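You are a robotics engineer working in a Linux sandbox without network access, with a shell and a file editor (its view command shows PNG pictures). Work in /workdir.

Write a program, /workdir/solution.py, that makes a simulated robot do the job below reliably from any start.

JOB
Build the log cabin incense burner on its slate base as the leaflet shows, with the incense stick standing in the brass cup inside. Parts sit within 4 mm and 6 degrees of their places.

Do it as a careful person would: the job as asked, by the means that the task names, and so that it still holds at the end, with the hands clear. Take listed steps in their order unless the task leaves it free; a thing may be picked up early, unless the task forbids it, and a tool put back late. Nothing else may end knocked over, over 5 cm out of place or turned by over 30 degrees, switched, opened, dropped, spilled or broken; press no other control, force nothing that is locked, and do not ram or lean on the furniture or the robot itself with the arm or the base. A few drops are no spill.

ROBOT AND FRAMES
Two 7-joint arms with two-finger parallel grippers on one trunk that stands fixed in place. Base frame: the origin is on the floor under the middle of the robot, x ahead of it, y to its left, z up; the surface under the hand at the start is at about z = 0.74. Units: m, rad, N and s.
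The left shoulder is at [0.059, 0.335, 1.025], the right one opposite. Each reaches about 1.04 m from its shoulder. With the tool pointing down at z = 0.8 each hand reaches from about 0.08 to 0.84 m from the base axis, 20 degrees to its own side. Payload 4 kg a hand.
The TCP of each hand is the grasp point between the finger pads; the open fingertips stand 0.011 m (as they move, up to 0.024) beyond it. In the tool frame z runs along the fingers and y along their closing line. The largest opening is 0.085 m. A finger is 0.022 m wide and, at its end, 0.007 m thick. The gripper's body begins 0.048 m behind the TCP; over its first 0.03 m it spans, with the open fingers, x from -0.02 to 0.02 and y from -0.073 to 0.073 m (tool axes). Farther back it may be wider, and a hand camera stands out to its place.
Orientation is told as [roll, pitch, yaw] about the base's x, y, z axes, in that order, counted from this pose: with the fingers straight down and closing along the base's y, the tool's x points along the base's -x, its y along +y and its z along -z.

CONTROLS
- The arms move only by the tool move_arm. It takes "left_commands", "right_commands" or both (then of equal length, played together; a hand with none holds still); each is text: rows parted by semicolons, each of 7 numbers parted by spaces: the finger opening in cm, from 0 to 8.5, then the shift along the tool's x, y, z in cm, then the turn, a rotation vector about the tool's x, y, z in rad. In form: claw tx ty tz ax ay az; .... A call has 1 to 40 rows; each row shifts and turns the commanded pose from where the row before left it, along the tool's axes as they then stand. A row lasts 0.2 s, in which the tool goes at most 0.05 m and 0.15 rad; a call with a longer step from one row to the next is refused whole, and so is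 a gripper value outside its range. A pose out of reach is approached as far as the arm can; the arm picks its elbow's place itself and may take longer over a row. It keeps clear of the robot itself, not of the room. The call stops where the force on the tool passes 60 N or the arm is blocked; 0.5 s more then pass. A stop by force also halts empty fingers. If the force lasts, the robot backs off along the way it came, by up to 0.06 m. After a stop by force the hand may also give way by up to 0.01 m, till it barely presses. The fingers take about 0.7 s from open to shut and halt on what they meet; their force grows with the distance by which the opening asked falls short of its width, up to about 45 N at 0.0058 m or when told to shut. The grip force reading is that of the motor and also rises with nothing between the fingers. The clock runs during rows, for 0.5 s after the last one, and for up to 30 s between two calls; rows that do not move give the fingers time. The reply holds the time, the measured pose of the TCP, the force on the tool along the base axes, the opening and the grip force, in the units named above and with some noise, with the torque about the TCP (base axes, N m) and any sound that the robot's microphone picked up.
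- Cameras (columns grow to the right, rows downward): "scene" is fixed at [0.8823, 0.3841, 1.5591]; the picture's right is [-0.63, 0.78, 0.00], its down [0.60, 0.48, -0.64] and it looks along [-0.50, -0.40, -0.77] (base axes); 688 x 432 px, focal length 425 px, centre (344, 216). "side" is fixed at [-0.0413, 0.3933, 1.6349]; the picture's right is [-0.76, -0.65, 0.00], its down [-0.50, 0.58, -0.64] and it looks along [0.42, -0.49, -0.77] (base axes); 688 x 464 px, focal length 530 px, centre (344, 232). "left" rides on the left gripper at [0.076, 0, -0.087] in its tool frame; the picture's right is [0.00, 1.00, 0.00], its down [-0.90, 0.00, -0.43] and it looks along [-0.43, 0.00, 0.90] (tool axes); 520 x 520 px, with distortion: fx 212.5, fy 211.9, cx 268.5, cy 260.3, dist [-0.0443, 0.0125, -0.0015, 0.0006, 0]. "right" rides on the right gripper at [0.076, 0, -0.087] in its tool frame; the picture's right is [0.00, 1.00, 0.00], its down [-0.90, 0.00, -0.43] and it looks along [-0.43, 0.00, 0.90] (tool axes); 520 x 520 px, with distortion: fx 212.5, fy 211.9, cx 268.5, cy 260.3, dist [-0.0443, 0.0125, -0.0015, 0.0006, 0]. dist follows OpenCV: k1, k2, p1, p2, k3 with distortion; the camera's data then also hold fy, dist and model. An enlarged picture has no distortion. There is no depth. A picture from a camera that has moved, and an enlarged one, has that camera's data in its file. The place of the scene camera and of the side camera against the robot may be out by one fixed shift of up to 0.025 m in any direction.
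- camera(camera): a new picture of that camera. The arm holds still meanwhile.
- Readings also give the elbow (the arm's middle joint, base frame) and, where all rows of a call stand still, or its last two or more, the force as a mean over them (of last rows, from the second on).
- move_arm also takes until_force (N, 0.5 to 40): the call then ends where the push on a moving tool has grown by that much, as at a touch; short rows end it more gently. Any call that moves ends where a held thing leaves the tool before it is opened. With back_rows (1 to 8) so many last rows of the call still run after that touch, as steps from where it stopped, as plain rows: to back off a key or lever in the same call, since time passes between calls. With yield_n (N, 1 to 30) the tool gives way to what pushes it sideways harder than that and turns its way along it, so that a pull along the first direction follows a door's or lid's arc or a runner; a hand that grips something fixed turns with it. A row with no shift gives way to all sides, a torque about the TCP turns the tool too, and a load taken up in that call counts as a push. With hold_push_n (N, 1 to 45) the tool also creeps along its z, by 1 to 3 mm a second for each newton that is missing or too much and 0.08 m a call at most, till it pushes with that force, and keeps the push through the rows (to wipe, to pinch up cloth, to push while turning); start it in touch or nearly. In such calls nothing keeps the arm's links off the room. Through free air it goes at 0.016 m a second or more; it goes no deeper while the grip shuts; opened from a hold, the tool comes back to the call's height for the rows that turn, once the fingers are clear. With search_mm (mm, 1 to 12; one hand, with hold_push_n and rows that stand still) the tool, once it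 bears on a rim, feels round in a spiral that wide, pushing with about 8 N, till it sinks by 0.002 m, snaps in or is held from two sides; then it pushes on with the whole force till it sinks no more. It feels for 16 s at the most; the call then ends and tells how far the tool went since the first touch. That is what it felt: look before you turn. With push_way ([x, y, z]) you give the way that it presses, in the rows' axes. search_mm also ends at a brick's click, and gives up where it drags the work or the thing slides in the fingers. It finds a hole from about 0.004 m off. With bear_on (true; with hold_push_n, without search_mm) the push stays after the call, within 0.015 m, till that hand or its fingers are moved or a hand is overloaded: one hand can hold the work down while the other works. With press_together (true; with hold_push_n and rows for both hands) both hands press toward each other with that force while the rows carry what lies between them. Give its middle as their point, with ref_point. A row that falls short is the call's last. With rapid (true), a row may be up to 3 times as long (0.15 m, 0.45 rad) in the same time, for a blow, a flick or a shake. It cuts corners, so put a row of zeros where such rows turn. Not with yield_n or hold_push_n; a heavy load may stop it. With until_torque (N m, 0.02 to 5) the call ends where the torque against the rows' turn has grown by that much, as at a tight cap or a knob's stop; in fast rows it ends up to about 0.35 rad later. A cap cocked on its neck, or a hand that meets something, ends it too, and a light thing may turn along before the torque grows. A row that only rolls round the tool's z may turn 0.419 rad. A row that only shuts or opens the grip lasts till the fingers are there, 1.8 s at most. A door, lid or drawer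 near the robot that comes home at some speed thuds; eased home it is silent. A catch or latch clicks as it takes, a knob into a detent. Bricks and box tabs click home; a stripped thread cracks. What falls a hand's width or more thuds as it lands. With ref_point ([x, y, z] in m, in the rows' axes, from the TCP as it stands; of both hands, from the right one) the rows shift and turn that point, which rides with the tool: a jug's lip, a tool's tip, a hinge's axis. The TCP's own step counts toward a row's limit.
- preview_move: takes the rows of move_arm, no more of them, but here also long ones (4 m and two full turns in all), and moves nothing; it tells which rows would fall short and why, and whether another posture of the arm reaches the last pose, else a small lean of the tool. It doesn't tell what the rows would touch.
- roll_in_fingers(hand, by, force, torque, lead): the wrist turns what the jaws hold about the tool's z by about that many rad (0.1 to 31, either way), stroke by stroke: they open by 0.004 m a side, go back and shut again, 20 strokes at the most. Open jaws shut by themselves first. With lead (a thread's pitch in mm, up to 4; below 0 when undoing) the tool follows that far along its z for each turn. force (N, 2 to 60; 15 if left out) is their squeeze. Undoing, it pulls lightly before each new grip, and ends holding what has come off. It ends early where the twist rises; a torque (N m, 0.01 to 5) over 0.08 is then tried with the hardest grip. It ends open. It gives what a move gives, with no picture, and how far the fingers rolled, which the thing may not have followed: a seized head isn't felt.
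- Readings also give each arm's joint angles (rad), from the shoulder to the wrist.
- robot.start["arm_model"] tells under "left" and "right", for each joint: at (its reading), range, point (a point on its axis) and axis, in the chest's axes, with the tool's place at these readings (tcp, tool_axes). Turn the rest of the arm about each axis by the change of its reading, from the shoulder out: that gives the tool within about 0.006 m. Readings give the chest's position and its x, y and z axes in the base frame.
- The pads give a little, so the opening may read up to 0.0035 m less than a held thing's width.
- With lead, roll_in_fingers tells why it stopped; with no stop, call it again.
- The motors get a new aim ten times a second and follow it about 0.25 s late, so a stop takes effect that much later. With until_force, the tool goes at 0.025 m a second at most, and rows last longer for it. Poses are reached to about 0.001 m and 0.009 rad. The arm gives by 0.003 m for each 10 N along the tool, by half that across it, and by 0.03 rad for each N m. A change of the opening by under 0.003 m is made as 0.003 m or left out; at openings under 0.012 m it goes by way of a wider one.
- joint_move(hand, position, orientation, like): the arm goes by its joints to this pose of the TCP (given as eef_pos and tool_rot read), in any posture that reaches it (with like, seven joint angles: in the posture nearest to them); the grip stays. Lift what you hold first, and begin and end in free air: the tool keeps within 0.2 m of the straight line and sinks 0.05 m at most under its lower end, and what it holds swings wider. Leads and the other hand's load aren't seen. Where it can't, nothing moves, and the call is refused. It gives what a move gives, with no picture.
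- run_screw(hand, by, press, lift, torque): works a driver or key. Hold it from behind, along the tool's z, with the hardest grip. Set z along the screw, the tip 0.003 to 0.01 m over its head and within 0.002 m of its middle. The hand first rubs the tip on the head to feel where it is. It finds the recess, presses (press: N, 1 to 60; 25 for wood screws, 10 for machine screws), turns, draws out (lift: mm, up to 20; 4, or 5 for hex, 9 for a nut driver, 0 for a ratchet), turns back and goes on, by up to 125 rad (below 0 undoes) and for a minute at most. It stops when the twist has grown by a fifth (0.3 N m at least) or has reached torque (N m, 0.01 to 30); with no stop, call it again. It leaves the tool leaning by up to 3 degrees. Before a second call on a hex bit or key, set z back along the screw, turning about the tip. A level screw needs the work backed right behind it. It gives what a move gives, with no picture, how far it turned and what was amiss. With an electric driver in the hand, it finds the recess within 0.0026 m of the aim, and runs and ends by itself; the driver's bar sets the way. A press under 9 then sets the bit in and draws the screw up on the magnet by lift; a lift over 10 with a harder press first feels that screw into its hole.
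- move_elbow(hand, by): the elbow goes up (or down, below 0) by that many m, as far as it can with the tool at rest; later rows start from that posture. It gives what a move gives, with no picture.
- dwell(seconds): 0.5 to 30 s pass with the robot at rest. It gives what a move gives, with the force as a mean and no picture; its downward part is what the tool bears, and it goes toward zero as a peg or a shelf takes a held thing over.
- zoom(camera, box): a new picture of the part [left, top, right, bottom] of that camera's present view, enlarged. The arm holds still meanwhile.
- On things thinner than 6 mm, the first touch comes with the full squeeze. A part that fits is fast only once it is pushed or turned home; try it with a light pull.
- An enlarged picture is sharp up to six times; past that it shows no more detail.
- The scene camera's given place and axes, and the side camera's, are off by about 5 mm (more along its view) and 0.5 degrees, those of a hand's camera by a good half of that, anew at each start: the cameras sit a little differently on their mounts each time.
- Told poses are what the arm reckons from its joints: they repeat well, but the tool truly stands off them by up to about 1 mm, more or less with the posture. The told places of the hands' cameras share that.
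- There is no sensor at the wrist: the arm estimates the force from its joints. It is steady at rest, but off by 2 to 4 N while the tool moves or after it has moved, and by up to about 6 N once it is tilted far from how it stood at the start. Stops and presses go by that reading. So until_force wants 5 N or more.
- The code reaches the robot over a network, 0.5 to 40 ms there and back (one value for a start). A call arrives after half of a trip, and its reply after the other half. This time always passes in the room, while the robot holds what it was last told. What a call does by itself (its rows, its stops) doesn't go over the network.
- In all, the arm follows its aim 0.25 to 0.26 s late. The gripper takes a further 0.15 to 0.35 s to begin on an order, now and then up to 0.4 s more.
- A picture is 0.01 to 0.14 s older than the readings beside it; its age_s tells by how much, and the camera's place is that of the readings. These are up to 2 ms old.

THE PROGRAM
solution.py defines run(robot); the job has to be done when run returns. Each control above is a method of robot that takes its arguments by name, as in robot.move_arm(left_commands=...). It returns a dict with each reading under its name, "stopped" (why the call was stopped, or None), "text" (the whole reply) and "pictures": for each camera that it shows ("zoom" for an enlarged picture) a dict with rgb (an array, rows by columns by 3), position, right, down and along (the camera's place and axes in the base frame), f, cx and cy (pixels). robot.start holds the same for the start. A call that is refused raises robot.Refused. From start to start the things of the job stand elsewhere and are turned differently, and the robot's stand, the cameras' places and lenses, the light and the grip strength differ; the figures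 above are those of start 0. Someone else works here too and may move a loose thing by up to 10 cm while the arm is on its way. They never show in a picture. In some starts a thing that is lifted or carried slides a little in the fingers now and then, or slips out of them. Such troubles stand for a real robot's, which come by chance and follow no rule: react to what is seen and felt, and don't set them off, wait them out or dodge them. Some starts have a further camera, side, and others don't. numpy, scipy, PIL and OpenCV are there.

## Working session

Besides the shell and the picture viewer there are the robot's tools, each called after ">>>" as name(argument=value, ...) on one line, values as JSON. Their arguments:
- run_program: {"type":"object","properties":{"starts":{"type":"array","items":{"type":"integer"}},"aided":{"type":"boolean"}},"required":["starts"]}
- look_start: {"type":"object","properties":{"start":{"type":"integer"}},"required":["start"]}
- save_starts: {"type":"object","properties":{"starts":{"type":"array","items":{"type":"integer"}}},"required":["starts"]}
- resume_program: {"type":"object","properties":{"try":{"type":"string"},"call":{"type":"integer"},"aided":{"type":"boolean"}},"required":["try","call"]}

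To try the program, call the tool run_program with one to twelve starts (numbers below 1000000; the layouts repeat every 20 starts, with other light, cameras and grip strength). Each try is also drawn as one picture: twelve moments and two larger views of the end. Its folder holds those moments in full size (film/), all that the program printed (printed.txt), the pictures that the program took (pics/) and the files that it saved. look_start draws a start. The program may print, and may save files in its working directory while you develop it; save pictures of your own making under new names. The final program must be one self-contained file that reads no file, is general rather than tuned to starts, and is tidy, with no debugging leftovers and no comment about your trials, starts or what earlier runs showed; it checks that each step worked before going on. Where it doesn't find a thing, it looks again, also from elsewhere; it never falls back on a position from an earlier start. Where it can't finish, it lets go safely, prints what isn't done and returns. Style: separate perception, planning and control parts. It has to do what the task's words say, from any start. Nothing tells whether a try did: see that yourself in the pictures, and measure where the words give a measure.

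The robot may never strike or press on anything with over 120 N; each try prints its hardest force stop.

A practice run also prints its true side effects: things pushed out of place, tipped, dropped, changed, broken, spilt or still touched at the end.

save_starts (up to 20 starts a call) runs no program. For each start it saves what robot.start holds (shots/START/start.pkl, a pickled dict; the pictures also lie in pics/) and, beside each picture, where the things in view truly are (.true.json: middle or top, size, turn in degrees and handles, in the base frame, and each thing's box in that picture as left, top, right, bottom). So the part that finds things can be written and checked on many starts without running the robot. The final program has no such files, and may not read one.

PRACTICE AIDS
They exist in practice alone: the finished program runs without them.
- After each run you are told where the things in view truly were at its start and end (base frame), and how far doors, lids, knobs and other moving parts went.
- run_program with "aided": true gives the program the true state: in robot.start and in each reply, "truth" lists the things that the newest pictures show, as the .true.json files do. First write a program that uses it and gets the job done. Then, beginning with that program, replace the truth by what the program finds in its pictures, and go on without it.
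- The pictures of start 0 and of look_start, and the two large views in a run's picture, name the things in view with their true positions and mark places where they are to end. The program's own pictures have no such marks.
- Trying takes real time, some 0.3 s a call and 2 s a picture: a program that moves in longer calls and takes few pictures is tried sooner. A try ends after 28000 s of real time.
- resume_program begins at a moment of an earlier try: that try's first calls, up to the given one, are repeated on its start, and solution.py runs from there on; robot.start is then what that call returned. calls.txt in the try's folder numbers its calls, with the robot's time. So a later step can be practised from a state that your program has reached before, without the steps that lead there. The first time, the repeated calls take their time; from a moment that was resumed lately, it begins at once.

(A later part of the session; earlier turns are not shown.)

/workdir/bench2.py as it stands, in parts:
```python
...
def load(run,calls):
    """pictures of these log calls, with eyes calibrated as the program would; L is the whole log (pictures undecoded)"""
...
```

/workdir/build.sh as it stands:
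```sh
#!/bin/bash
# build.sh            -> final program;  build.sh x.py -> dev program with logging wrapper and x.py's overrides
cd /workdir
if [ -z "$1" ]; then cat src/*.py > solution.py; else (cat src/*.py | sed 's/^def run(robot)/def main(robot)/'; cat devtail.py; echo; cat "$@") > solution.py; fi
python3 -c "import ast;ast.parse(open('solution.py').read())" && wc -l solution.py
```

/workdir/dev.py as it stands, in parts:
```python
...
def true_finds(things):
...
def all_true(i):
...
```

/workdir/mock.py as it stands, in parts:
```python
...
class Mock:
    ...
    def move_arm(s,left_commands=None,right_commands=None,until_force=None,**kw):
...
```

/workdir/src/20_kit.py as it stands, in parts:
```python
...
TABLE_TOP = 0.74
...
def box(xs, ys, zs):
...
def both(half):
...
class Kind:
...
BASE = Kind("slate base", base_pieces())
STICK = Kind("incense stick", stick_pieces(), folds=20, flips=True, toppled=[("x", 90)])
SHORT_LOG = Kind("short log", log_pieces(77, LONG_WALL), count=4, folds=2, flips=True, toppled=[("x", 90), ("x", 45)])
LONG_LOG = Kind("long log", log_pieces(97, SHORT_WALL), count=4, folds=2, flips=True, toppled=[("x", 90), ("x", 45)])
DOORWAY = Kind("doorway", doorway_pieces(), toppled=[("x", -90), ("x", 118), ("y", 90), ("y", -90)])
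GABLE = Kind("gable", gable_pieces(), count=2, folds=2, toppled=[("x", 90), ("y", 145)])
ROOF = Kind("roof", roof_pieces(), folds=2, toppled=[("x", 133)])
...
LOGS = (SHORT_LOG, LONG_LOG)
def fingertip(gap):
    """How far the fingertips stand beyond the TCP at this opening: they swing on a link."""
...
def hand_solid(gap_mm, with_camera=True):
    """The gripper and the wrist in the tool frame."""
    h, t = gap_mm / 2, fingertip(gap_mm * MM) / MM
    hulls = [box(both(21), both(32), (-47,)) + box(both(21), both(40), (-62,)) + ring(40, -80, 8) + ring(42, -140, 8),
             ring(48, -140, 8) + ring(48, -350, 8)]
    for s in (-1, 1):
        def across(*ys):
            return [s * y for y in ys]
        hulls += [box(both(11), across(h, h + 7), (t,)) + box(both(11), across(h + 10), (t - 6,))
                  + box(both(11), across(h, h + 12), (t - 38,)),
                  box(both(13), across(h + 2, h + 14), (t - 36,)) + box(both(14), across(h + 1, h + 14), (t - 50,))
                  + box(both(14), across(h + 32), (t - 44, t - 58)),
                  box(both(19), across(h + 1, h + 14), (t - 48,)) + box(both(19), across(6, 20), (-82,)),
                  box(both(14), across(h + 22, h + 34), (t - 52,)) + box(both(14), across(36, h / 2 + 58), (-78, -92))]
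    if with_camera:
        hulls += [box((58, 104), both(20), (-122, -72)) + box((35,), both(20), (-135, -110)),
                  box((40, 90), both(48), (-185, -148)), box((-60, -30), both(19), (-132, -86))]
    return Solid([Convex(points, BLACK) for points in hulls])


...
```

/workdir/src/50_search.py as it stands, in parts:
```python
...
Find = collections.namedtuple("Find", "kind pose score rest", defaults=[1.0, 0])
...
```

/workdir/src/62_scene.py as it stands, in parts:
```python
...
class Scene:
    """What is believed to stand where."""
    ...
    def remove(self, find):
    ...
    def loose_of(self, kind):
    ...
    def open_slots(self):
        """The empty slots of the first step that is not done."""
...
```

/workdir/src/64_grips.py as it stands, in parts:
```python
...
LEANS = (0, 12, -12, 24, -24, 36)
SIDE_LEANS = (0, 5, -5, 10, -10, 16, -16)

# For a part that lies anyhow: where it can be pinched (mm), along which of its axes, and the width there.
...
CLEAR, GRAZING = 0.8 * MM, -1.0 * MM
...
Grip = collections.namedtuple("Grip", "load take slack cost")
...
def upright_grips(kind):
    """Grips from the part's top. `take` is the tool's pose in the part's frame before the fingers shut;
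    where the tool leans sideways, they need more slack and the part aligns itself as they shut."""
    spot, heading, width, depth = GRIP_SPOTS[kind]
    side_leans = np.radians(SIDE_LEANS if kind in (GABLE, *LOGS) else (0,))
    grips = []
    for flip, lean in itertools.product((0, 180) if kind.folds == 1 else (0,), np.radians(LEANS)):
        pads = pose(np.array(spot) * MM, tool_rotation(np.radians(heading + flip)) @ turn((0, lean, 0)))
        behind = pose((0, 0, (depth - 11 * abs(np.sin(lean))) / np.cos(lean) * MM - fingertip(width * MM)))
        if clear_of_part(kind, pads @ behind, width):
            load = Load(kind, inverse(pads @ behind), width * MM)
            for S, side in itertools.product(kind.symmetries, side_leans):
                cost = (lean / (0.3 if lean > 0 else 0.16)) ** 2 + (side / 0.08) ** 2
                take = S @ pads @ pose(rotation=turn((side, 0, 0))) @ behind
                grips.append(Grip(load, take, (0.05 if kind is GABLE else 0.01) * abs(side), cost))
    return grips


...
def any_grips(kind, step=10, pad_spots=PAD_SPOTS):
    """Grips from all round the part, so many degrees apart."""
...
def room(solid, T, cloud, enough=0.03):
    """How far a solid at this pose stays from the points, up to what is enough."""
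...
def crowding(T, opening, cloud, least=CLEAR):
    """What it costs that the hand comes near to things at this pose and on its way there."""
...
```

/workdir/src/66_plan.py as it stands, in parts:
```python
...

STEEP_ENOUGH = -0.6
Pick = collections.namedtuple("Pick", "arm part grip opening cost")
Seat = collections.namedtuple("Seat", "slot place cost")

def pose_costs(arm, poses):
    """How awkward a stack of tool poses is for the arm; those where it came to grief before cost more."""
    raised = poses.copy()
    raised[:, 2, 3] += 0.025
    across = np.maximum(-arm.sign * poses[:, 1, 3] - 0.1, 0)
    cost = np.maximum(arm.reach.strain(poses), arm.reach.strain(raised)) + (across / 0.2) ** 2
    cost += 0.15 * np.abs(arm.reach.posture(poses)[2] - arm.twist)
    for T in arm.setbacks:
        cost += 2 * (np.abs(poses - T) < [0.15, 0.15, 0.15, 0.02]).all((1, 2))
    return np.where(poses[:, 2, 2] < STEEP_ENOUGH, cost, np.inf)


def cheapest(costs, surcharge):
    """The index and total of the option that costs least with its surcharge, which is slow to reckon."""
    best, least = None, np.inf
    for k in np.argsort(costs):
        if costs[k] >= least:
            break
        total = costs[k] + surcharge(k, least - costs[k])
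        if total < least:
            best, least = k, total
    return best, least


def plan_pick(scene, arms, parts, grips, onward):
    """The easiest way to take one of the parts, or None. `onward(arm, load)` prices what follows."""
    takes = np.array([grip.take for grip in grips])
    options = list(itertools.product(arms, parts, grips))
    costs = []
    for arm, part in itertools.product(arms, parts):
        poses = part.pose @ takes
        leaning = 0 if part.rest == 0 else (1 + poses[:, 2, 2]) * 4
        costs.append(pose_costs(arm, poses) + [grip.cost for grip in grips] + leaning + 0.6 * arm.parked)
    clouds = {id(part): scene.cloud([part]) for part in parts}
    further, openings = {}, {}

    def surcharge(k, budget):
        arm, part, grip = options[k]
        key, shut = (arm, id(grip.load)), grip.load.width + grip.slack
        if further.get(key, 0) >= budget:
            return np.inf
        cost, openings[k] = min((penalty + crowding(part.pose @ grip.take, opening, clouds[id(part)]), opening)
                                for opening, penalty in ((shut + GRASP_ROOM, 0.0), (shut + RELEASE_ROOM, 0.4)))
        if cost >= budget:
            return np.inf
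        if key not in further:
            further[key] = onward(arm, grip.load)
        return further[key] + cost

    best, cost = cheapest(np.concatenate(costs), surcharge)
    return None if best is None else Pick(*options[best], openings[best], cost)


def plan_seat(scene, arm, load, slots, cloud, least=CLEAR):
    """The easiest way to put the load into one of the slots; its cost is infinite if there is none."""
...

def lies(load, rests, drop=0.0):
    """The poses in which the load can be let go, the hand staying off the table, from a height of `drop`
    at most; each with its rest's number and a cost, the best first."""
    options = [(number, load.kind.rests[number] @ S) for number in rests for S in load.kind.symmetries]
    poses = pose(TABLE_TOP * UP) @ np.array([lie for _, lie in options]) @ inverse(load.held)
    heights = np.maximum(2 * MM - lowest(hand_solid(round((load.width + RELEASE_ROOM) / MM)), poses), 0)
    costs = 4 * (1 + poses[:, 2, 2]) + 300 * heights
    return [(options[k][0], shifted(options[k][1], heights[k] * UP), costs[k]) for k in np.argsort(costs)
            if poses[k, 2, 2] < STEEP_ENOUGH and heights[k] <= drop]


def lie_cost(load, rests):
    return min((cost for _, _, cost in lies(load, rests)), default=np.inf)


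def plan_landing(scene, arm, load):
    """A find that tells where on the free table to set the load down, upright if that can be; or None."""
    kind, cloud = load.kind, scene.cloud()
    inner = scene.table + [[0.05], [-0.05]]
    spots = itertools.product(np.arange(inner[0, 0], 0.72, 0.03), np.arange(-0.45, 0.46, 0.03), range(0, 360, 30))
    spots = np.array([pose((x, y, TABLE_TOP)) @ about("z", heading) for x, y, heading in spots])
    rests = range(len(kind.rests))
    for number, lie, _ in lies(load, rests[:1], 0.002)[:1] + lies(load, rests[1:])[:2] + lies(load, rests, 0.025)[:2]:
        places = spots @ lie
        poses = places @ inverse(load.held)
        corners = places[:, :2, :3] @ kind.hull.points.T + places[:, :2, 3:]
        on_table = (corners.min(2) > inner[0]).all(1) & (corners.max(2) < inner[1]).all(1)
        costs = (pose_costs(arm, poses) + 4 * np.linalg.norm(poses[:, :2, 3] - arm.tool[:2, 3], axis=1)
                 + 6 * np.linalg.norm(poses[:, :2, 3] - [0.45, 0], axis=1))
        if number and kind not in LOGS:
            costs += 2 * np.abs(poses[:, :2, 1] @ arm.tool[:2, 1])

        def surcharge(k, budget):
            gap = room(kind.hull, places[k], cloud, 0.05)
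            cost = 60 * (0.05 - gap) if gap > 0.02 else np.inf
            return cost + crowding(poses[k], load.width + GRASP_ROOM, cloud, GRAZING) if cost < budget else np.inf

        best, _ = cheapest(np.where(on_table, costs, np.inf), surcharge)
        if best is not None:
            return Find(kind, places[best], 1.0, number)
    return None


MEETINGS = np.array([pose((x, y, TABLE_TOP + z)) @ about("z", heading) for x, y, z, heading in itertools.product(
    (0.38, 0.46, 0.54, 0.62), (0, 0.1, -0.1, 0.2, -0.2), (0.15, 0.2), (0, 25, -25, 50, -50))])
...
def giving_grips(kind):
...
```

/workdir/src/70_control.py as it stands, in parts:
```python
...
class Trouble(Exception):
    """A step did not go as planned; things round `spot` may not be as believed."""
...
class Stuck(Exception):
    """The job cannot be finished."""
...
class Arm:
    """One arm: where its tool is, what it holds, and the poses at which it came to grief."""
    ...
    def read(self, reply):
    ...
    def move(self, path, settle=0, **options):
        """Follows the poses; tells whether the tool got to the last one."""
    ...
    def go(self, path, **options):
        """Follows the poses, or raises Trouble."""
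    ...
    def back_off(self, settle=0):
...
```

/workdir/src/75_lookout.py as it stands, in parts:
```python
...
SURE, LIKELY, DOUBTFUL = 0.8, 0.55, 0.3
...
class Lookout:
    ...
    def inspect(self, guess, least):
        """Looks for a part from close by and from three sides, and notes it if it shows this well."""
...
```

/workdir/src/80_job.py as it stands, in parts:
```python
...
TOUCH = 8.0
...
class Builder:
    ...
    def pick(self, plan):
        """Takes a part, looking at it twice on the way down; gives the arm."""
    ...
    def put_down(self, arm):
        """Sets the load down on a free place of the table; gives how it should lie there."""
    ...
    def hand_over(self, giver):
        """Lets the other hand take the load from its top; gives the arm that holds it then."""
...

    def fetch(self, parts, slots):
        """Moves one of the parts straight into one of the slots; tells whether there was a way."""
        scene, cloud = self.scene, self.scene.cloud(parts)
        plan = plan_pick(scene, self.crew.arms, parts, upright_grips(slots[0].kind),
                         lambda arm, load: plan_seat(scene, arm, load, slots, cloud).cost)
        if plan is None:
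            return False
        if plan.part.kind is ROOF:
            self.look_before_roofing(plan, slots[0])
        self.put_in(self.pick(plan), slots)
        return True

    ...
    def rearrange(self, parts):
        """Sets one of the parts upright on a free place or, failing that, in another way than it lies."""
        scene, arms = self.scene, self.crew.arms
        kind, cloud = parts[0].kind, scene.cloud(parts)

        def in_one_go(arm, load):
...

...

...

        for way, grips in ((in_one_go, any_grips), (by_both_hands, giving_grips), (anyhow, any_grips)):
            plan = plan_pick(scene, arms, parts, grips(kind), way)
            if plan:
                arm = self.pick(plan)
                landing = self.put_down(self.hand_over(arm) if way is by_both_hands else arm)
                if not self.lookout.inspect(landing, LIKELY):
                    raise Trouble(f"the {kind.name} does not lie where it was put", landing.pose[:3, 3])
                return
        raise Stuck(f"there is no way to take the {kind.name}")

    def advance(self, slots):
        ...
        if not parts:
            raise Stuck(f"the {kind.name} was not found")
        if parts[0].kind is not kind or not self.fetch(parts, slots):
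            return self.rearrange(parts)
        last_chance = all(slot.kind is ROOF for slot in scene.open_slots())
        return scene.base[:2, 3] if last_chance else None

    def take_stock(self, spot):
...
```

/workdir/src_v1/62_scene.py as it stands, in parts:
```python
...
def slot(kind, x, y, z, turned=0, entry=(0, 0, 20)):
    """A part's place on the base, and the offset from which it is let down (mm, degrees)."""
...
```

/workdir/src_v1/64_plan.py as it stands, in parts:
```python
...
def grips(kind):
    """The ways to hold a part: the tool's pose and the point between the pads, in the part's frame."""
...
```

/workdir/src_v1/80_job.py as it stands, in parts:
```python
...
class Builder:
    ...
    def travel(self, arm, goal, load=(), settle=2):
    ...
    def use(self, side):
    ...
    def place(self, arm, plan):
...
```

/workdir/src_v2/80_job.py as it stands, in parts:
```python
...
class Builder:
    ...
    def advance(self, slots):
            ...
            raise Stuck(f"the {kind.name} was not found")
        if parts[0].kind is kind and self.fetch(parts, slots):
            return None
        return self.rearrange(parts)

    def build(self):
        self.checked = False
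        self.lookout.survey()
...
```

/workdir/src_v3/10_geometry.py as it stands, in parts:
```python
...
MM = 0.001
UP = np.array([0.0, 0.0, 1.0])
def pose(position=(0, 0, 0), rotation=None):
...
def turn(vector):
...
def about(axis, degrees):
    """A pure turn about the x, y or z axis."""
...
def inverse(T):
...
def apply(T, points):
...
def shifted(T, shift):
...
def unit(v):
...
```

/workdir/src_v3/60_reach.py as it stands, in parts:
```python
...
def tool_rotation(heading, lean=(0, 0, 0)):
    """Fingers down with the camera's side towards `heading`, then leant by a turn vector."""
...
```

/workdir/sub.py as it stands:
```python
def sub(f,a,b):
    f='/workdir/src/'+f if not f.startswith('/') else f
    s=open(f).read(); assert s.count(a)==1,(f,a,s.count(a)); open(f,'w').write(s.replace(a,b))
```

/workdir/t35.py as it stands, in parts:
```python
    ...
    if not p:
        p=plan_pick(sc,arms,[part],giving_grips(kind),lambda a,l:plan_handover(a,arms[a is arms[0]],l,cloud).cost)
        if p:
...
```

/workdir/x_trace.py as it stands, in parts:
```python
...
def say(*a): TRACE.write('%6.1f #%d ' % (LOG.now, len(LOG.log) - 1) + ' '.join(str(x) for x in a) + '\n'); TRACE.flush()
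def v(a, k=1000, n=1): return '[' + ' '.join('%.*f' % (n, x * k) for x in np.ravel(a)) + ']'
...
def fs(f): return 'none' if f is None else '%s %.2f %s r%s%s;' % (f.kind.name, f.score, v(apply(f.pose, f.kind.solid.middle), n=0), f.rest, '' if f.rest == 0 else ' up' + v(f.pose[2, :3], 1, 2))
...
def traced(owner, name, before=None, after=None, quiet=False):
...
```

View /tmp/m.png

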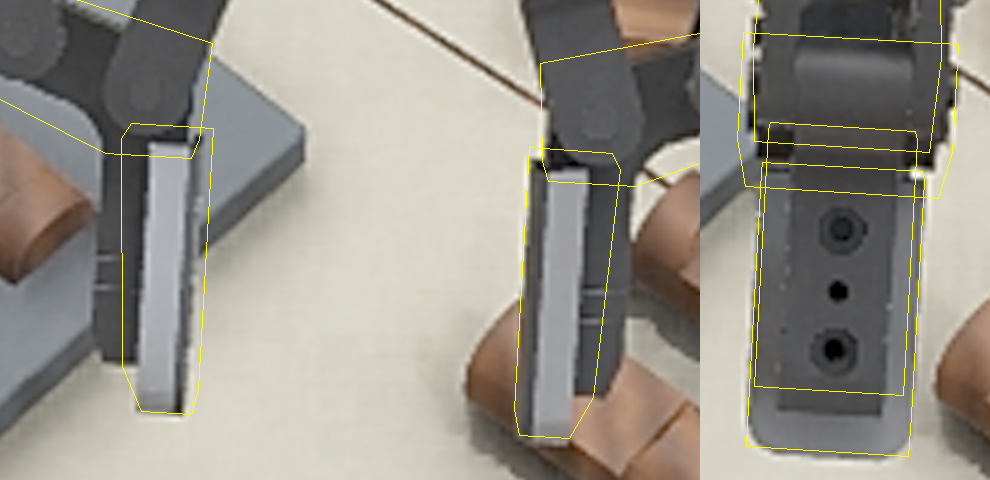

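```bash
cd /workdir && cp -r src src_v4 && python3 - <<'E'
from sub import sub
sub('20_kit.py',"""        hulls += [box(both(11), across(h, h + 7), (t,)) + box(both(11), across(h + 10), (t - 6,))
                  + box(both(11), across(h, h + 12), (t - 38,)),""","""        hulls += [box(both(11), across(h, h + 7), (t, t - 38)) + box(both(7.5), across(h + 13.5), (t - 7, t - 38)),""")
sub('20_kit.py','("y", 90), ("y", -90)]','("y", 94), ("y", -94)]')
sub('66_plan.py',"""STEEP_ENOUGH = -0.6
""","""# How steeply the fingers have to point down: when a grip is chosen, and at the least once the part is held.
STEEP_ENOUGH, STEEP_LIMIT = -0.6, -0.5
""")
sub('66_plan.py',"return np.where(poses[:, 2, 2] < STEEP_ENOUGH, cost, np.inf)","return np.where(poses[:, 2, 2] < steep, cost, np.inf)")
sub('66_plan.py',"def pose_costs(arm, poses):","def pose_costs(arm, poses, steep=STEEP_ENOUGH):")
sub('66_plan.py',"""def cheapest(costs, surcharge):
    \"\"\"The index and total of the option that costs least with its surcharge, which is slow to reckon.\"\"\"
    best, least = None, np.inf
    for k in np.argsort(costs):
        if costs[k] >= least:
            break""","""def cheapest(costs, surcharge, tolerance=0.0):
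    \"\"\"The index and total of the option that costs least with its surcharge, which is slow to reckon.\"\"\"
    best, least = None, np.inf
    for k in np.argsort(costs):
        if costs[k] + tolerance >= least:
            break""")
sub('66_plan.py',"def plan_pick(scene, arms, parts, grips, onward):","def plan_pick(scene, arms, parts, grips, onward, tolerance=0.0):")
sub('66_plan.py',"cheapest(np.concatenate(costs), surcharge)","cheapest(np.concatenate(costs), surcharge, tolerance)")
sub('66_plan.py',"def lies(load, rests, drop=0.0):","def lies(load, rests, drop=0.0, steep=STEEP_LIMIT):")
sub('66_plan.py',"if poses[k, 2, 2] < STEEP_ENOUGH and heights[k] <= drop]","if poses[k, 2, 2] < steep and heights[k] <= drop]")
sub('66_plan.py',"for _, _, cost in lies(load, rests)), default=np.inf)","for _, _, cost in lies(load, rests, 0.0, STEEP_ENOUGH)), default=np.inf)")
sub('66_plan.py',"""def plan_landing(scene, arm, load):
    \"\"\"A find that tells where on the free table to set the load down, upright if that can be; or None.\"\"\"
    kind, cloud = load.kind, scene.cloud()
    inner = scene.table + [[0.05], [-0.05]]
    spots = itertools.product(np.arange(inner[0, 0], 0.72, 0.03), np.arange(-0.45, 0.46, 0.03), range(0, 360, 30))
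    spots = np.array([pose((x, y, TABLE_TOP)) @ about("z", heading) for x, y, heading in spots])
    rests = range(len(kind.rests))
    for number, lie, _ in lies(load, rests[:1], 0.002)[:1] + lies(load, rests[1:])[:2] + lies(load, rests, 0.025)[:2]:
        places = spots @ lie
        poses = places @ inverse(load.held)
        corners = places[:, :2, :3] @ kind.hull.points.T + places[:, :2, 3:]
        on_table = (corners.min(2) > inner[0]).all(1) & (corners.max(2) < inner[1]).all(1)
        costs = (pose_costs(arm, poses) + 4 * np.linalg.norm(poses[:, :2, 3] - arm.tool[:2, 3], axis=1)
""","""def upright_lies(load):
    return lies(load, [0], 0.002)


def on_table(scene, kind, places, margin):
    \"\"\"For a stack of poses of a thing: whether it stays this far from the table's edges.\"\"\"
    corners = places[:, :2, :3] @ kind.hull.points.T + places[:, :2, 3:]
    return (corners.min(2) > scene.table[0] + margin).all(1) & (corners.max(2) < scene.table[1] - margin).all(1)


def plan_landing(scene, arm, load):
    \"\"\"A find that tells where on the free table to set the load down, upright if that can be; or None.\"\"\"
    kind, cloud = load.kind, scene.cloud()
    spots = itertools.product(np.arange(0.24, 0.73, 0.03), np.arange(-0.45, 0.46, 0.03), range(0, 360, 30))
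    spots = np.array([pose((x, y, TABLE_TOP)) @ about("z", heading) for x, y, heading in spots])
    rests = range(len(kind.rests))
    for number, lie, _ in upright_lies(load)[:1] + lies(load, rests[1:])[:2] + lies(load, rests, 0.025)[:2]:
        places = spots @ lie
        poses = places @ inverse(load.held)
        costs = (pose_costs(arm, poses, STEEP_LIMIT) + 4 * np.linalg.norm(poses[:, :2, 3] - arm.tool[:2, 3], axis=1)
""")
sub('66_plan.py',"cheapest(np.where(on_table, costs, np.inf), surcharge)","cheapest(np.where(on_table(scene, kind, places, 0.05), costs, np.inf), surcharge)")
sub('66_plan.py',"""MEETINGS = np.array(""","""Push = collections.namedtuple("Push", "arm part start shift")


def plan_push(scene, arms, parts):
    \"\"\"How to push one of the parts, with shut fingers, to where there is more room round it; or None.\"\"\"
    pushes, costs = [], []
    for part, quarter, length in itertools.product(parts, range(4), (0.05, 0.12)):
        cloud, points = scene.cloud([part]), apply(part.pose, part.kind.hull.points)
        middle = apply(part.pose, part.kind.solid.middle)
        axis = min(part.pose[:3, :3].T, key=lambda axis: abs(axis[2]))
        heading = np.arctan2(axis[1], axis[0]) + quarter * np.pi / 2
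        way = turn(heading * UP)[:, 0]
        places = np.array([shifted(part.pose, share * length * way) for share in np.linspace(0, 1, 9)])
        gaps = [room(part.kind.solid, place, cloud) for place in places]
        before, after = (np.linalg.norm(cloud[:, :2] - (middle + s * way)[:2], axis=1).min() for s in (0, length))
        if min(gaps) < min(gaps[0], 0) - 2 * MM or not on_table(scene, part.kind, places[-1:], -0.005)[0]:
            continue
        spot = middle - (((middle - points) @ way).max() + 0.021) * way
        spot[2] = max(points[:, 2].min(), TABLE_TOP) + 0.005 + fingertip(0)
        for arm, facing in itertools.product(arms, np.arange(4) * np.pi / 2):
            start = pose(spot, tool_rotation(heading + facing))
            stroke = np.array([shifted(start, share * length * way) for share in np.linspace(0, 1, 7)])
            pushes.append(Push(arm, part, start, (length + 0.008) * way))
            costs.append(pose_costs(arm, stroke).max() + 100 * (before - min(after, 0.05)) + 5 * length
                         + (np.inf if min(room(hand_solid(0), T, cloud) for T in stroke) < CLEAR else 0))
    best, _ = cheapest(np.array(costs), lambda k, _: crowding(pushes[k].start, 0, scene.cloud()))
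    return None if best is None else pushes[best]


MEETINGS = np.array(""")
sub('80_job.py',"""    def fetch(self, parts, slots):""","""    def push(self, plan):
        \"\"\"Pushes a part along the table; gives how it should lie then.\"\"\"
        arm = self.crew.use(plan.arm)
        arm.opening = 0.0
        self.crew.travel(arm, plan.start, settle=0)
        arm.go([shifted(plan.start, 0.04 * UP)], settle=2)
        self.scene.remove(plan.part)
        arm.go([plan.start], until_force=TOUCH)
        arm.move([shifted(plan.start, plan.shift)], until_force=1.5 * TOUCH)
        arm.move([shifted(arm.tool, -0.006 * unit(plan.shift))])
        arm.back_off()
        return plan.part._replace(pose=shifted(plan.part.pose, plan.shift))

    def fetch(self, parts, slots):""")
sub('80_job.py',"""        \"\"\"Sets one of the parts upright on a free place or, failing that, in another way than it lies.\"\"\"""","""        \"\"\"Sets one of the parts upright on a free place. Failing that, it is laid down in another way or,
        if the fingers have no room to take it, pushed clear. Gives how it should lie then.\"\"\"""")
sub('80_job.py',"""        for way, grips in ((in_one_go, any_grips), (by_both_hands, giving_grips), (anyhow, any_grips)):
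            plan = plan_pick(scene, arms, parts, grips(kind), way)
            if plan:
                arm = self.pick(plan)
                landing = self.put_down(self.hand_over(arm) if way is by_both_hands else arm)
                if not self.lookout.inspect(landing, LIKELY):
                    raise Trouble(f"the {kind.name} does not lie where it was put", landing.pose[:3, 3])
                return
        raise Stuck(f"there is no way to take the {kind.name}")
""","""        plan = (plan_pick(scene, arms, parts, any_grips(kind), in_one_go)
                or plan_pick(scene, arms, parts, giving_grips(kind), by_both_hands, tolerance=2.5)
                or plan_pick(scene, arms, parts, any_grips(kind), anyhow))
        if plan:
            arm = self.pick(plan)
            return self.put_down(arm if upright_lies(arm.load) else self.hand_over(arm))
        plan = plan_push(scene, arms, parts)
        if plan:
            return self.push(plan)
        raise Stuck(f"there is no way to take the {kind.name}")
""")
sub('80_job.py',"""        if parts[0].kind is not kind or not self.fetch(parts, slots):
            return self.rearrange(parts)
        last_chance = all(slot.kind is ROOF for slot in scene.open_slots())
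        return scene.base[:2, 3] if last_chance else None
""","""        if parts[0].kind is kind and self.fetch(parts, slots):
            last_chance = all(slot.kind is ROOF for slot in scene.open_slots())
            return scene.base[:2, 3] if last_chance else None
        moved = self.rearrange(parts)
        return None if self.lookout.inspect(moved, LIKELY) else moved.pose[:2, 3]
""")
E
cat t30.py
```

```text
from dev import *
L=pickle.load(open(f'runs/{sys.argv[1]}/log.pkl','rb')); a,b=int(sys.argv[2]),int(sys.argv[3]); last=None
for i,(n,k,r) in enumerate(L):
    if n=='move_arm' and a<=i<=b:
        s='left' if 'left_commands' in k else 'right'; T=toolof(last,s); T0=T.copy()
        rows=np.array([[float(x) for x in row.split()] for row in k[s+'_commands'].split(';')])
        for row in rows: T=T@pose(row[1:4]/100,turn(row[4:]))
        G=toolof(r,s)
        print(i,s,len(rows),'uf',k.get('until_force'),'cmd',np.round((T[:3,3]-T0[:3,3])*1000,1),'left',np.round((T[:3,3]-G[:3,3])*1000,1),'%.2f'%np.degrees(angle(T,G)),'F',r[s+'_ft_force'],'q',np.round(r[s+'_joint angles'],2),(r['stopped'] or '')[:30])
    if 'time_s' in r: last=r
```

```bash
cd /workdir && export OMP_NUM_THREADS=1 && cat > t38.py <<'E'
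from dev import *
for i in range(20):
    class R: start=pickle.load(open(f'shots/{i}/start.pkl','rb'))
    arms=[Arm(R,'right'),Arm(R,'left')]; sc=Scene(); T=true_finds(all_true(i)); sc.base=[t for t in T if t.kind is BASE][0].pose; sc.loose=[t for t in T if t.kind is not BASE]; out=[]
    while sc.open_slots():
        slots=sc.open_slots(); parts=sc.loose_of(slots[0].kind)
        if not parts: out.append('missing'); sc.built.append(slots[0]); continue
        cloud=sc.cloud(parts)
        p=plan_pick(sc,arms,parts,upright_grips(slots[0].kind),lambda a,l:plan_seat(sc,a,l,slots,cloud).cost)
        if not p: out.append('NONE:'+slots[0].kind.name); sc.remove(parts[0]); sc.built.append(slots[0]); continue
        g=room(hand_solid(round(p.opening*1000)),p.part.pose@p.grip.take,sc.cloud([p.part]))
        s=plan_seat(sc,p.arm,p.grip.load,slots,cloud); sc.remove(p.part); sc.built.append(s.slot); out.append('%.0f'%p.cost+('(%.0fmm)'%(g*1000) if g<0.005 else ''))
    print(i,*out,flush=True)
E
python3 t38.py
```

```text
0 1 1 1 2 2(5mm) 2 2 2 2 3 1 1 1 1
1 1 1 2 1 1 1 2 1 2 4 1 3 1 1
2 1 1 4 2 2 NONE:short log 2 3 6(3mm) 3 1 1 1 1
3 1 2 2 1 1 2 2 3(3mm) 1 4 1 4 1 1
4 1 2 2 1 2 2 2 3 3 4 1 1 1 1
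5 1 2 2 2 2 2 4 2 2 4 1 2 1 1
6 1 1 2 1 2 2 3 3 4 4 1 1 1 1
7 1 2 2 1 1 1 2 2 2 3 1 2 1 1
8 1 1 2 1 2 2 2 1 3 4 2 5 1 1
9 2 2 2 1 2 1 2 2 2 3 1 1 1 1
10 1 2 2 1 1 2 2 1 2 4 1 2 1 1
11 1 2 2 1 1 1 2 1 2 4 1 2 1 1
12 1 2 2 1 1 2 3 1 2 3 1 3 1 1
13 2 1 2 1 2 1 2 3 3 3 1 1 1 1
14 1 1 2 1 1 2 2 2 2 3 1 1 1 1
15 1 1 2 2 2 7(1mm) 3 2 3(4mm) 4 1 1 1 1
16 1 1 3 1 1 1 4 1 1 4 1 3 2 1
17 1 1 2 1 1 2 2 1 2 4 1 2 1 1
18 1 2 2 1 2 2 2 2 2 3 1 1 1 1
19 1 2 2 1 2 1 2 10(1mm) 2 3 1 2 1 1
```

```bash
cd /workdir && export OMP_NUM_THREADS=1 && cat > t39.py <<'E'
from dev import *
class R: start=pickle.load(open('shots/15/start.pkl','rb'))
arms=[Arm(R,'right'),Arm(R,'left')]; sc=Scene(); T=true_finds(all_true(15)); sc.base=[t for t in T if t.kind is BASE][0].pose; sc.table=np.array([[.205,-.6],[.93,.69]])
mk=lambda k,x,y,yaw,r=0: Find(k,pose((x,y,.74))@about('z',yaw)@k.rests[r],1,r)
rest=[t for t in T if t.kind not in(BASE,LONG_LOG,SHORT_LOG)]
for parts,others in (([mk(LONG_LOG,.255,.228,-91,1),mk(LONG_LOG,.224,.229,89)],[]),([mk(LONG_LOG,.3,.2,90),mk(LONG_LOG,.326,.22,90)],[]),([mk(STICK,.404,-.06,90,1)],[]),([mk(SHORT_LOG,.398,-.07,89)],[])):
    sc.loose=rest+parts+others; t=time.time(); p=plan_push(sc,arms,parts)
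    print('%.1fs'%(time.time()-t),p and (p.arm.side,np.round(p.part.pose[:3,3],3),np.round(p.start[:3,3],3),np.round(p.start[:3,0],2),np.round(p.shift,3)))
    if p:
        new=p.part._replace(pose=shifted(p.part.pose,p.shift)); sc.remove(p.part); sc.loose.append(new); parts=sc.loose_of(new.kind)
        q=plan_pick(sc,arms,parts,upright_grips(new.kind),lambda a,l:0); print('  then upright',q and q.cost)
E
python3 t39.py; sed -i 's/lambda a,l:plan_handover(a,arms\[a is arms\[0\]\],l,cloud).cost)/lambda a,l:plan_handover(a,arms[a is arms[0]],l,cloud).cost,2.5)/' t35.py; timeout 500 python3 t35.py | cut -c1-60
```

```text
0.5s ('right', array([0.224, 0.229, 0.753]), array([0.222, 0.111, 0.769]), array([-1.  ,  0.02,  0.  ]), array([0.002, 0.128, 0.   ]))
  then upright 3.016082621762268
0.5s ('right', array([0.3  , 0.2  , 0.753]), array([0.3  , 0.082, 0.769]), array([-1.,  0.,  0.]), array([0.   , 0.058, 0.   ]))
  then upright None
1.2s None
0.4s ('left', array([ 0.398, -0.07 ,  0.753]), array([0.4  , 0.028, 0.769]), array([-1.  ,  0.02,  0.  ]), array([-0.002, -0.128,  0.   ]))
  then upright 1.1400715925946021
short log 1 6s handover 3.1 left giver at [ 4. 14. -0.] z[-0
short log 1 3s handover 3.3 right giver at [ 4. 14. -0.] z[-
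short log 2 1s handover 3.2 left giver at [  4. -10. -10.] z
short log 2 1s handover 3.5 right giver at [-4. 10. 10.] z[-
long log 1 7s handover 2.6 left giver at [-4. 14. -0.] z[ 0.
long log 1 2s handover 2.8 right giver at [  4. -14.   0.] z
long log 2 1s handover 2.9 left giver at [ -4. -10.  10.] z[
long log 2 1s handover 3.2 right giver at [-4. 10. 10.] z[-0
gable 1 3s handover 2.9 left giver at [ 2.  9. 32.] z[ 0.05 
gable 1 1s handover 3.0 right giver at [ 2. -9. 32.] z[ 0.05
gable 2 2s handover 3.6 left giver at [45.  0. 19.] z[ 0.   
gable 2 1s handover 3.8 right giver at [-9.  0. -2.] z[-0.  
doorway 1 0s one go 4.9
doorway 1 2s handover 2.2 right giver at [ -0. -12.   5.] z[
doorway 2 1s handover 1.7 left giver at [ 0. 12.  5.] z[-0.0
doorway 2 1s handover 1.8 right giver at [ 0. 12.  5.] z[ 0.
doorway 3 0s one go 3.5
doorway 3 0s one go 3.9
chimney 1 1s one go 3.5
chimney 1 13s handover 3.0 right giver at [ 0. 14. 17.] z[ 0
incense stick 1 1s one go 5.0
incense stick 1 30s 
roof 1 4s 
roof 1 0s 
```

```bash
cd /workdir && export OMP_NUM_THREADS=1 && cat > t40.py <<'E'
from dev import *
ims=[]
for i in (2,15,19):
    im=np.full((560,400,3),255,np.uint8)
    for f in true_finds(all_true(i)):
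        p=apply(f.pose,f.kind.hull.points); u=np.c_[(p[:,0]-.18)*500,(0.56-p[:,1])*500]
        cv2.polylines(im,[cv2.convexHull((u*8).astype(np.int32))],True,{SHORT_LOG:(0,0,255),LONG_LOG:(255,0,0)}.get(f.kind,(0,0,0)),1,cv2.LINE_AA,3)
    ims.append(im)
cv2.imwrite('/tmp/m.png',np.hstack(ims))
E
python3 t40.py
```

```text
(no output)
```

View /tmp/m.png

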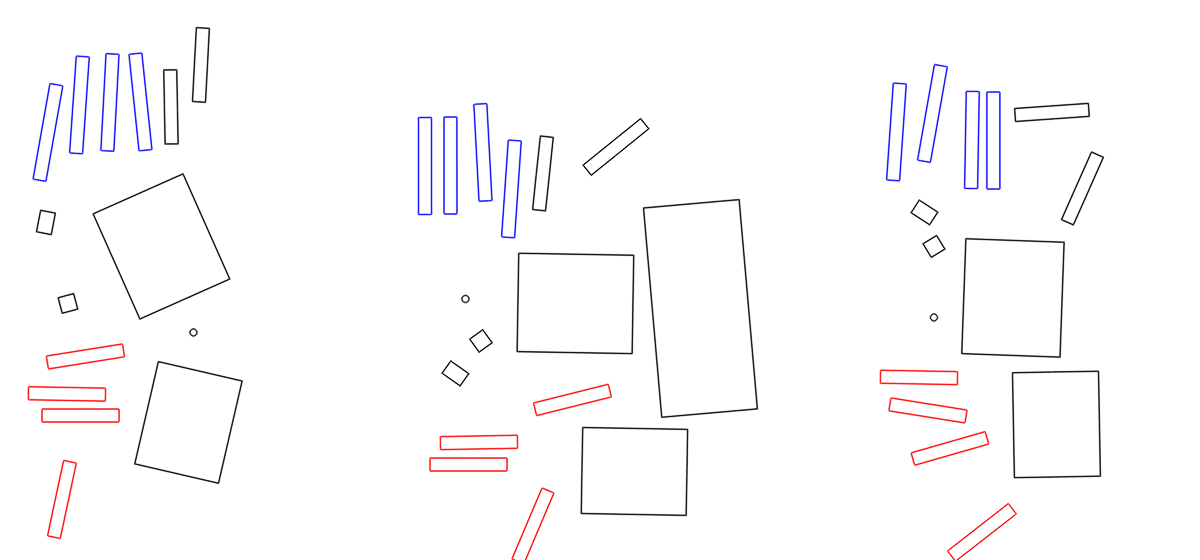

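```bash
cd /workdir && export OMP_NUM_THREADS=1 && python3 - <<'E'
from sub import sub
sub('64_grips.py',"""    side_leans = np.radians(SIDE_LEANS if kind in (GABLE, *LOGS) else (0,))
""","""    sideways = SIDEWAYS if kind in (GABLE, *LOGS) else SIDEWAYS[:1]
""")
sub('64_grips.py',"""            for S, side in itertools.product(kind.symmetries, side_leans):
                cost = (lean / (0.3 if lean > 0 else 0.16)) ** 2 + (side / 0.08) ** 2
                take = S @ pads @ pose(rotation=turn((side, 0, 0))) @ behind
                grips.append(Grip(load, take, (0.05 if kind is GABLE else 0.01) * abs(side), cost))
""","""            for S, (side, aside) in itertools.product(kind.symmetries, sideways):
                cost = (lean / (0.3 if lean > 0 else 0.16)) ** 2 + (side / 4.6) ** 2 + 0.5 * abs(aside)
                take = S @ pads @ pose((0, aside * MM, 0)) @ about("x", side) @ behind
                grips.append(Grip(load, take, (0.05 if kind is GABLE else 0.01) * np.radians(abs(side)), cost))
""")
sub('64_grips.py',"SIDE_LEANS = (0, 5, -5, 10, -10, 16, -16)\n","""# How the tool may lean (degrees) or stand off (mm) sideways, along the fingers' closing line.
SIDEWAYS = ((0, 0), (0, 2.5), (0, -2.5), (5, 0), (-5, 0), (10, 0), (-10, 0), (16, 0), (-16, 0))
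""")
sub('64_grips.py',"where the tool leans sideways, they need more slack and the part aligns itself as they shut.","where the tool leans or stands off sideways, the part aligns itself as they shut.")
E
python3 t38.py | grep "mm\|NONE"
```

```text
0 1 1 1 2 2(5mm) 2 2 2 2 3 1 1 1 1
2 1 1 4 2 2 6(2mm) 2 3 6(3mm) 3 1 1 1 1
15 1 1 2 2 2 6(3mm) 3 2 3(4mm) 4 1 1 1 1
19 1 2 2 1 2 1 2 5(3mm) 2 3 1 2 1 1
```

```bash
cd /workdir && cat > x_drop.py <<'E'
# dev only: lets go of parts during the carry, to practise the recovery
MOST_SETBACKS = 24
_rng = np.random.default_rng()
_todo = set(_rng.choice(14, 5, replace=False).tolist()); _armed = [None]
def _put_before(self, arm, slots):
    n = len(self.scene.built); _armed[0] = _rng.choice(['travel', 'travel', 'travel', 'approach']) if n in _todo else None; _todo.discard(n)
traced(Builder, 'put_in', before=_put_before)
_send = Arm.send
def send(self, rows, **options):
    if self.load and _armed[0] == 'approach': _armed[0] = 'now'
    elif self.load and _armed[0]:
        moving = len(rows) - 2; k = int(_rng.integers(int(0.55 * moving), moving + 1)) if _armed[0] == 'travel' else 1
        _armed[0] = None; kind = self.load.kind; shut = self.opening; k = max(k, 1)
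        text = self.text(rows[:k]); self.opening = self.load.width + 0.012
        text += ';' + self.text((rows[k:k + 3] + [np.zeros(6)])[:40 - k]); self.opening = shut
        self.read(self.robot.move_arm(**{f"{self.side}_commands": text}))
        say('DROP', kind.name, 'row', k, 'of', moving, 'at', v(self.tool[:3, 3], n=0))
        rows = [np.zeros(6)]
    return _send(self, rows, **options)
Arm.send = send
E
cat >> x_trace.py <<'E'
traced(G, 'plan_push', after=lambda p, dt, *a: say('PUSH', p and (p.arm.side, fs(p.part), v(p.shift, n=0))))
E
./build.sh x_trace.py x_drop.py
```

```text
2188 solution.py
```

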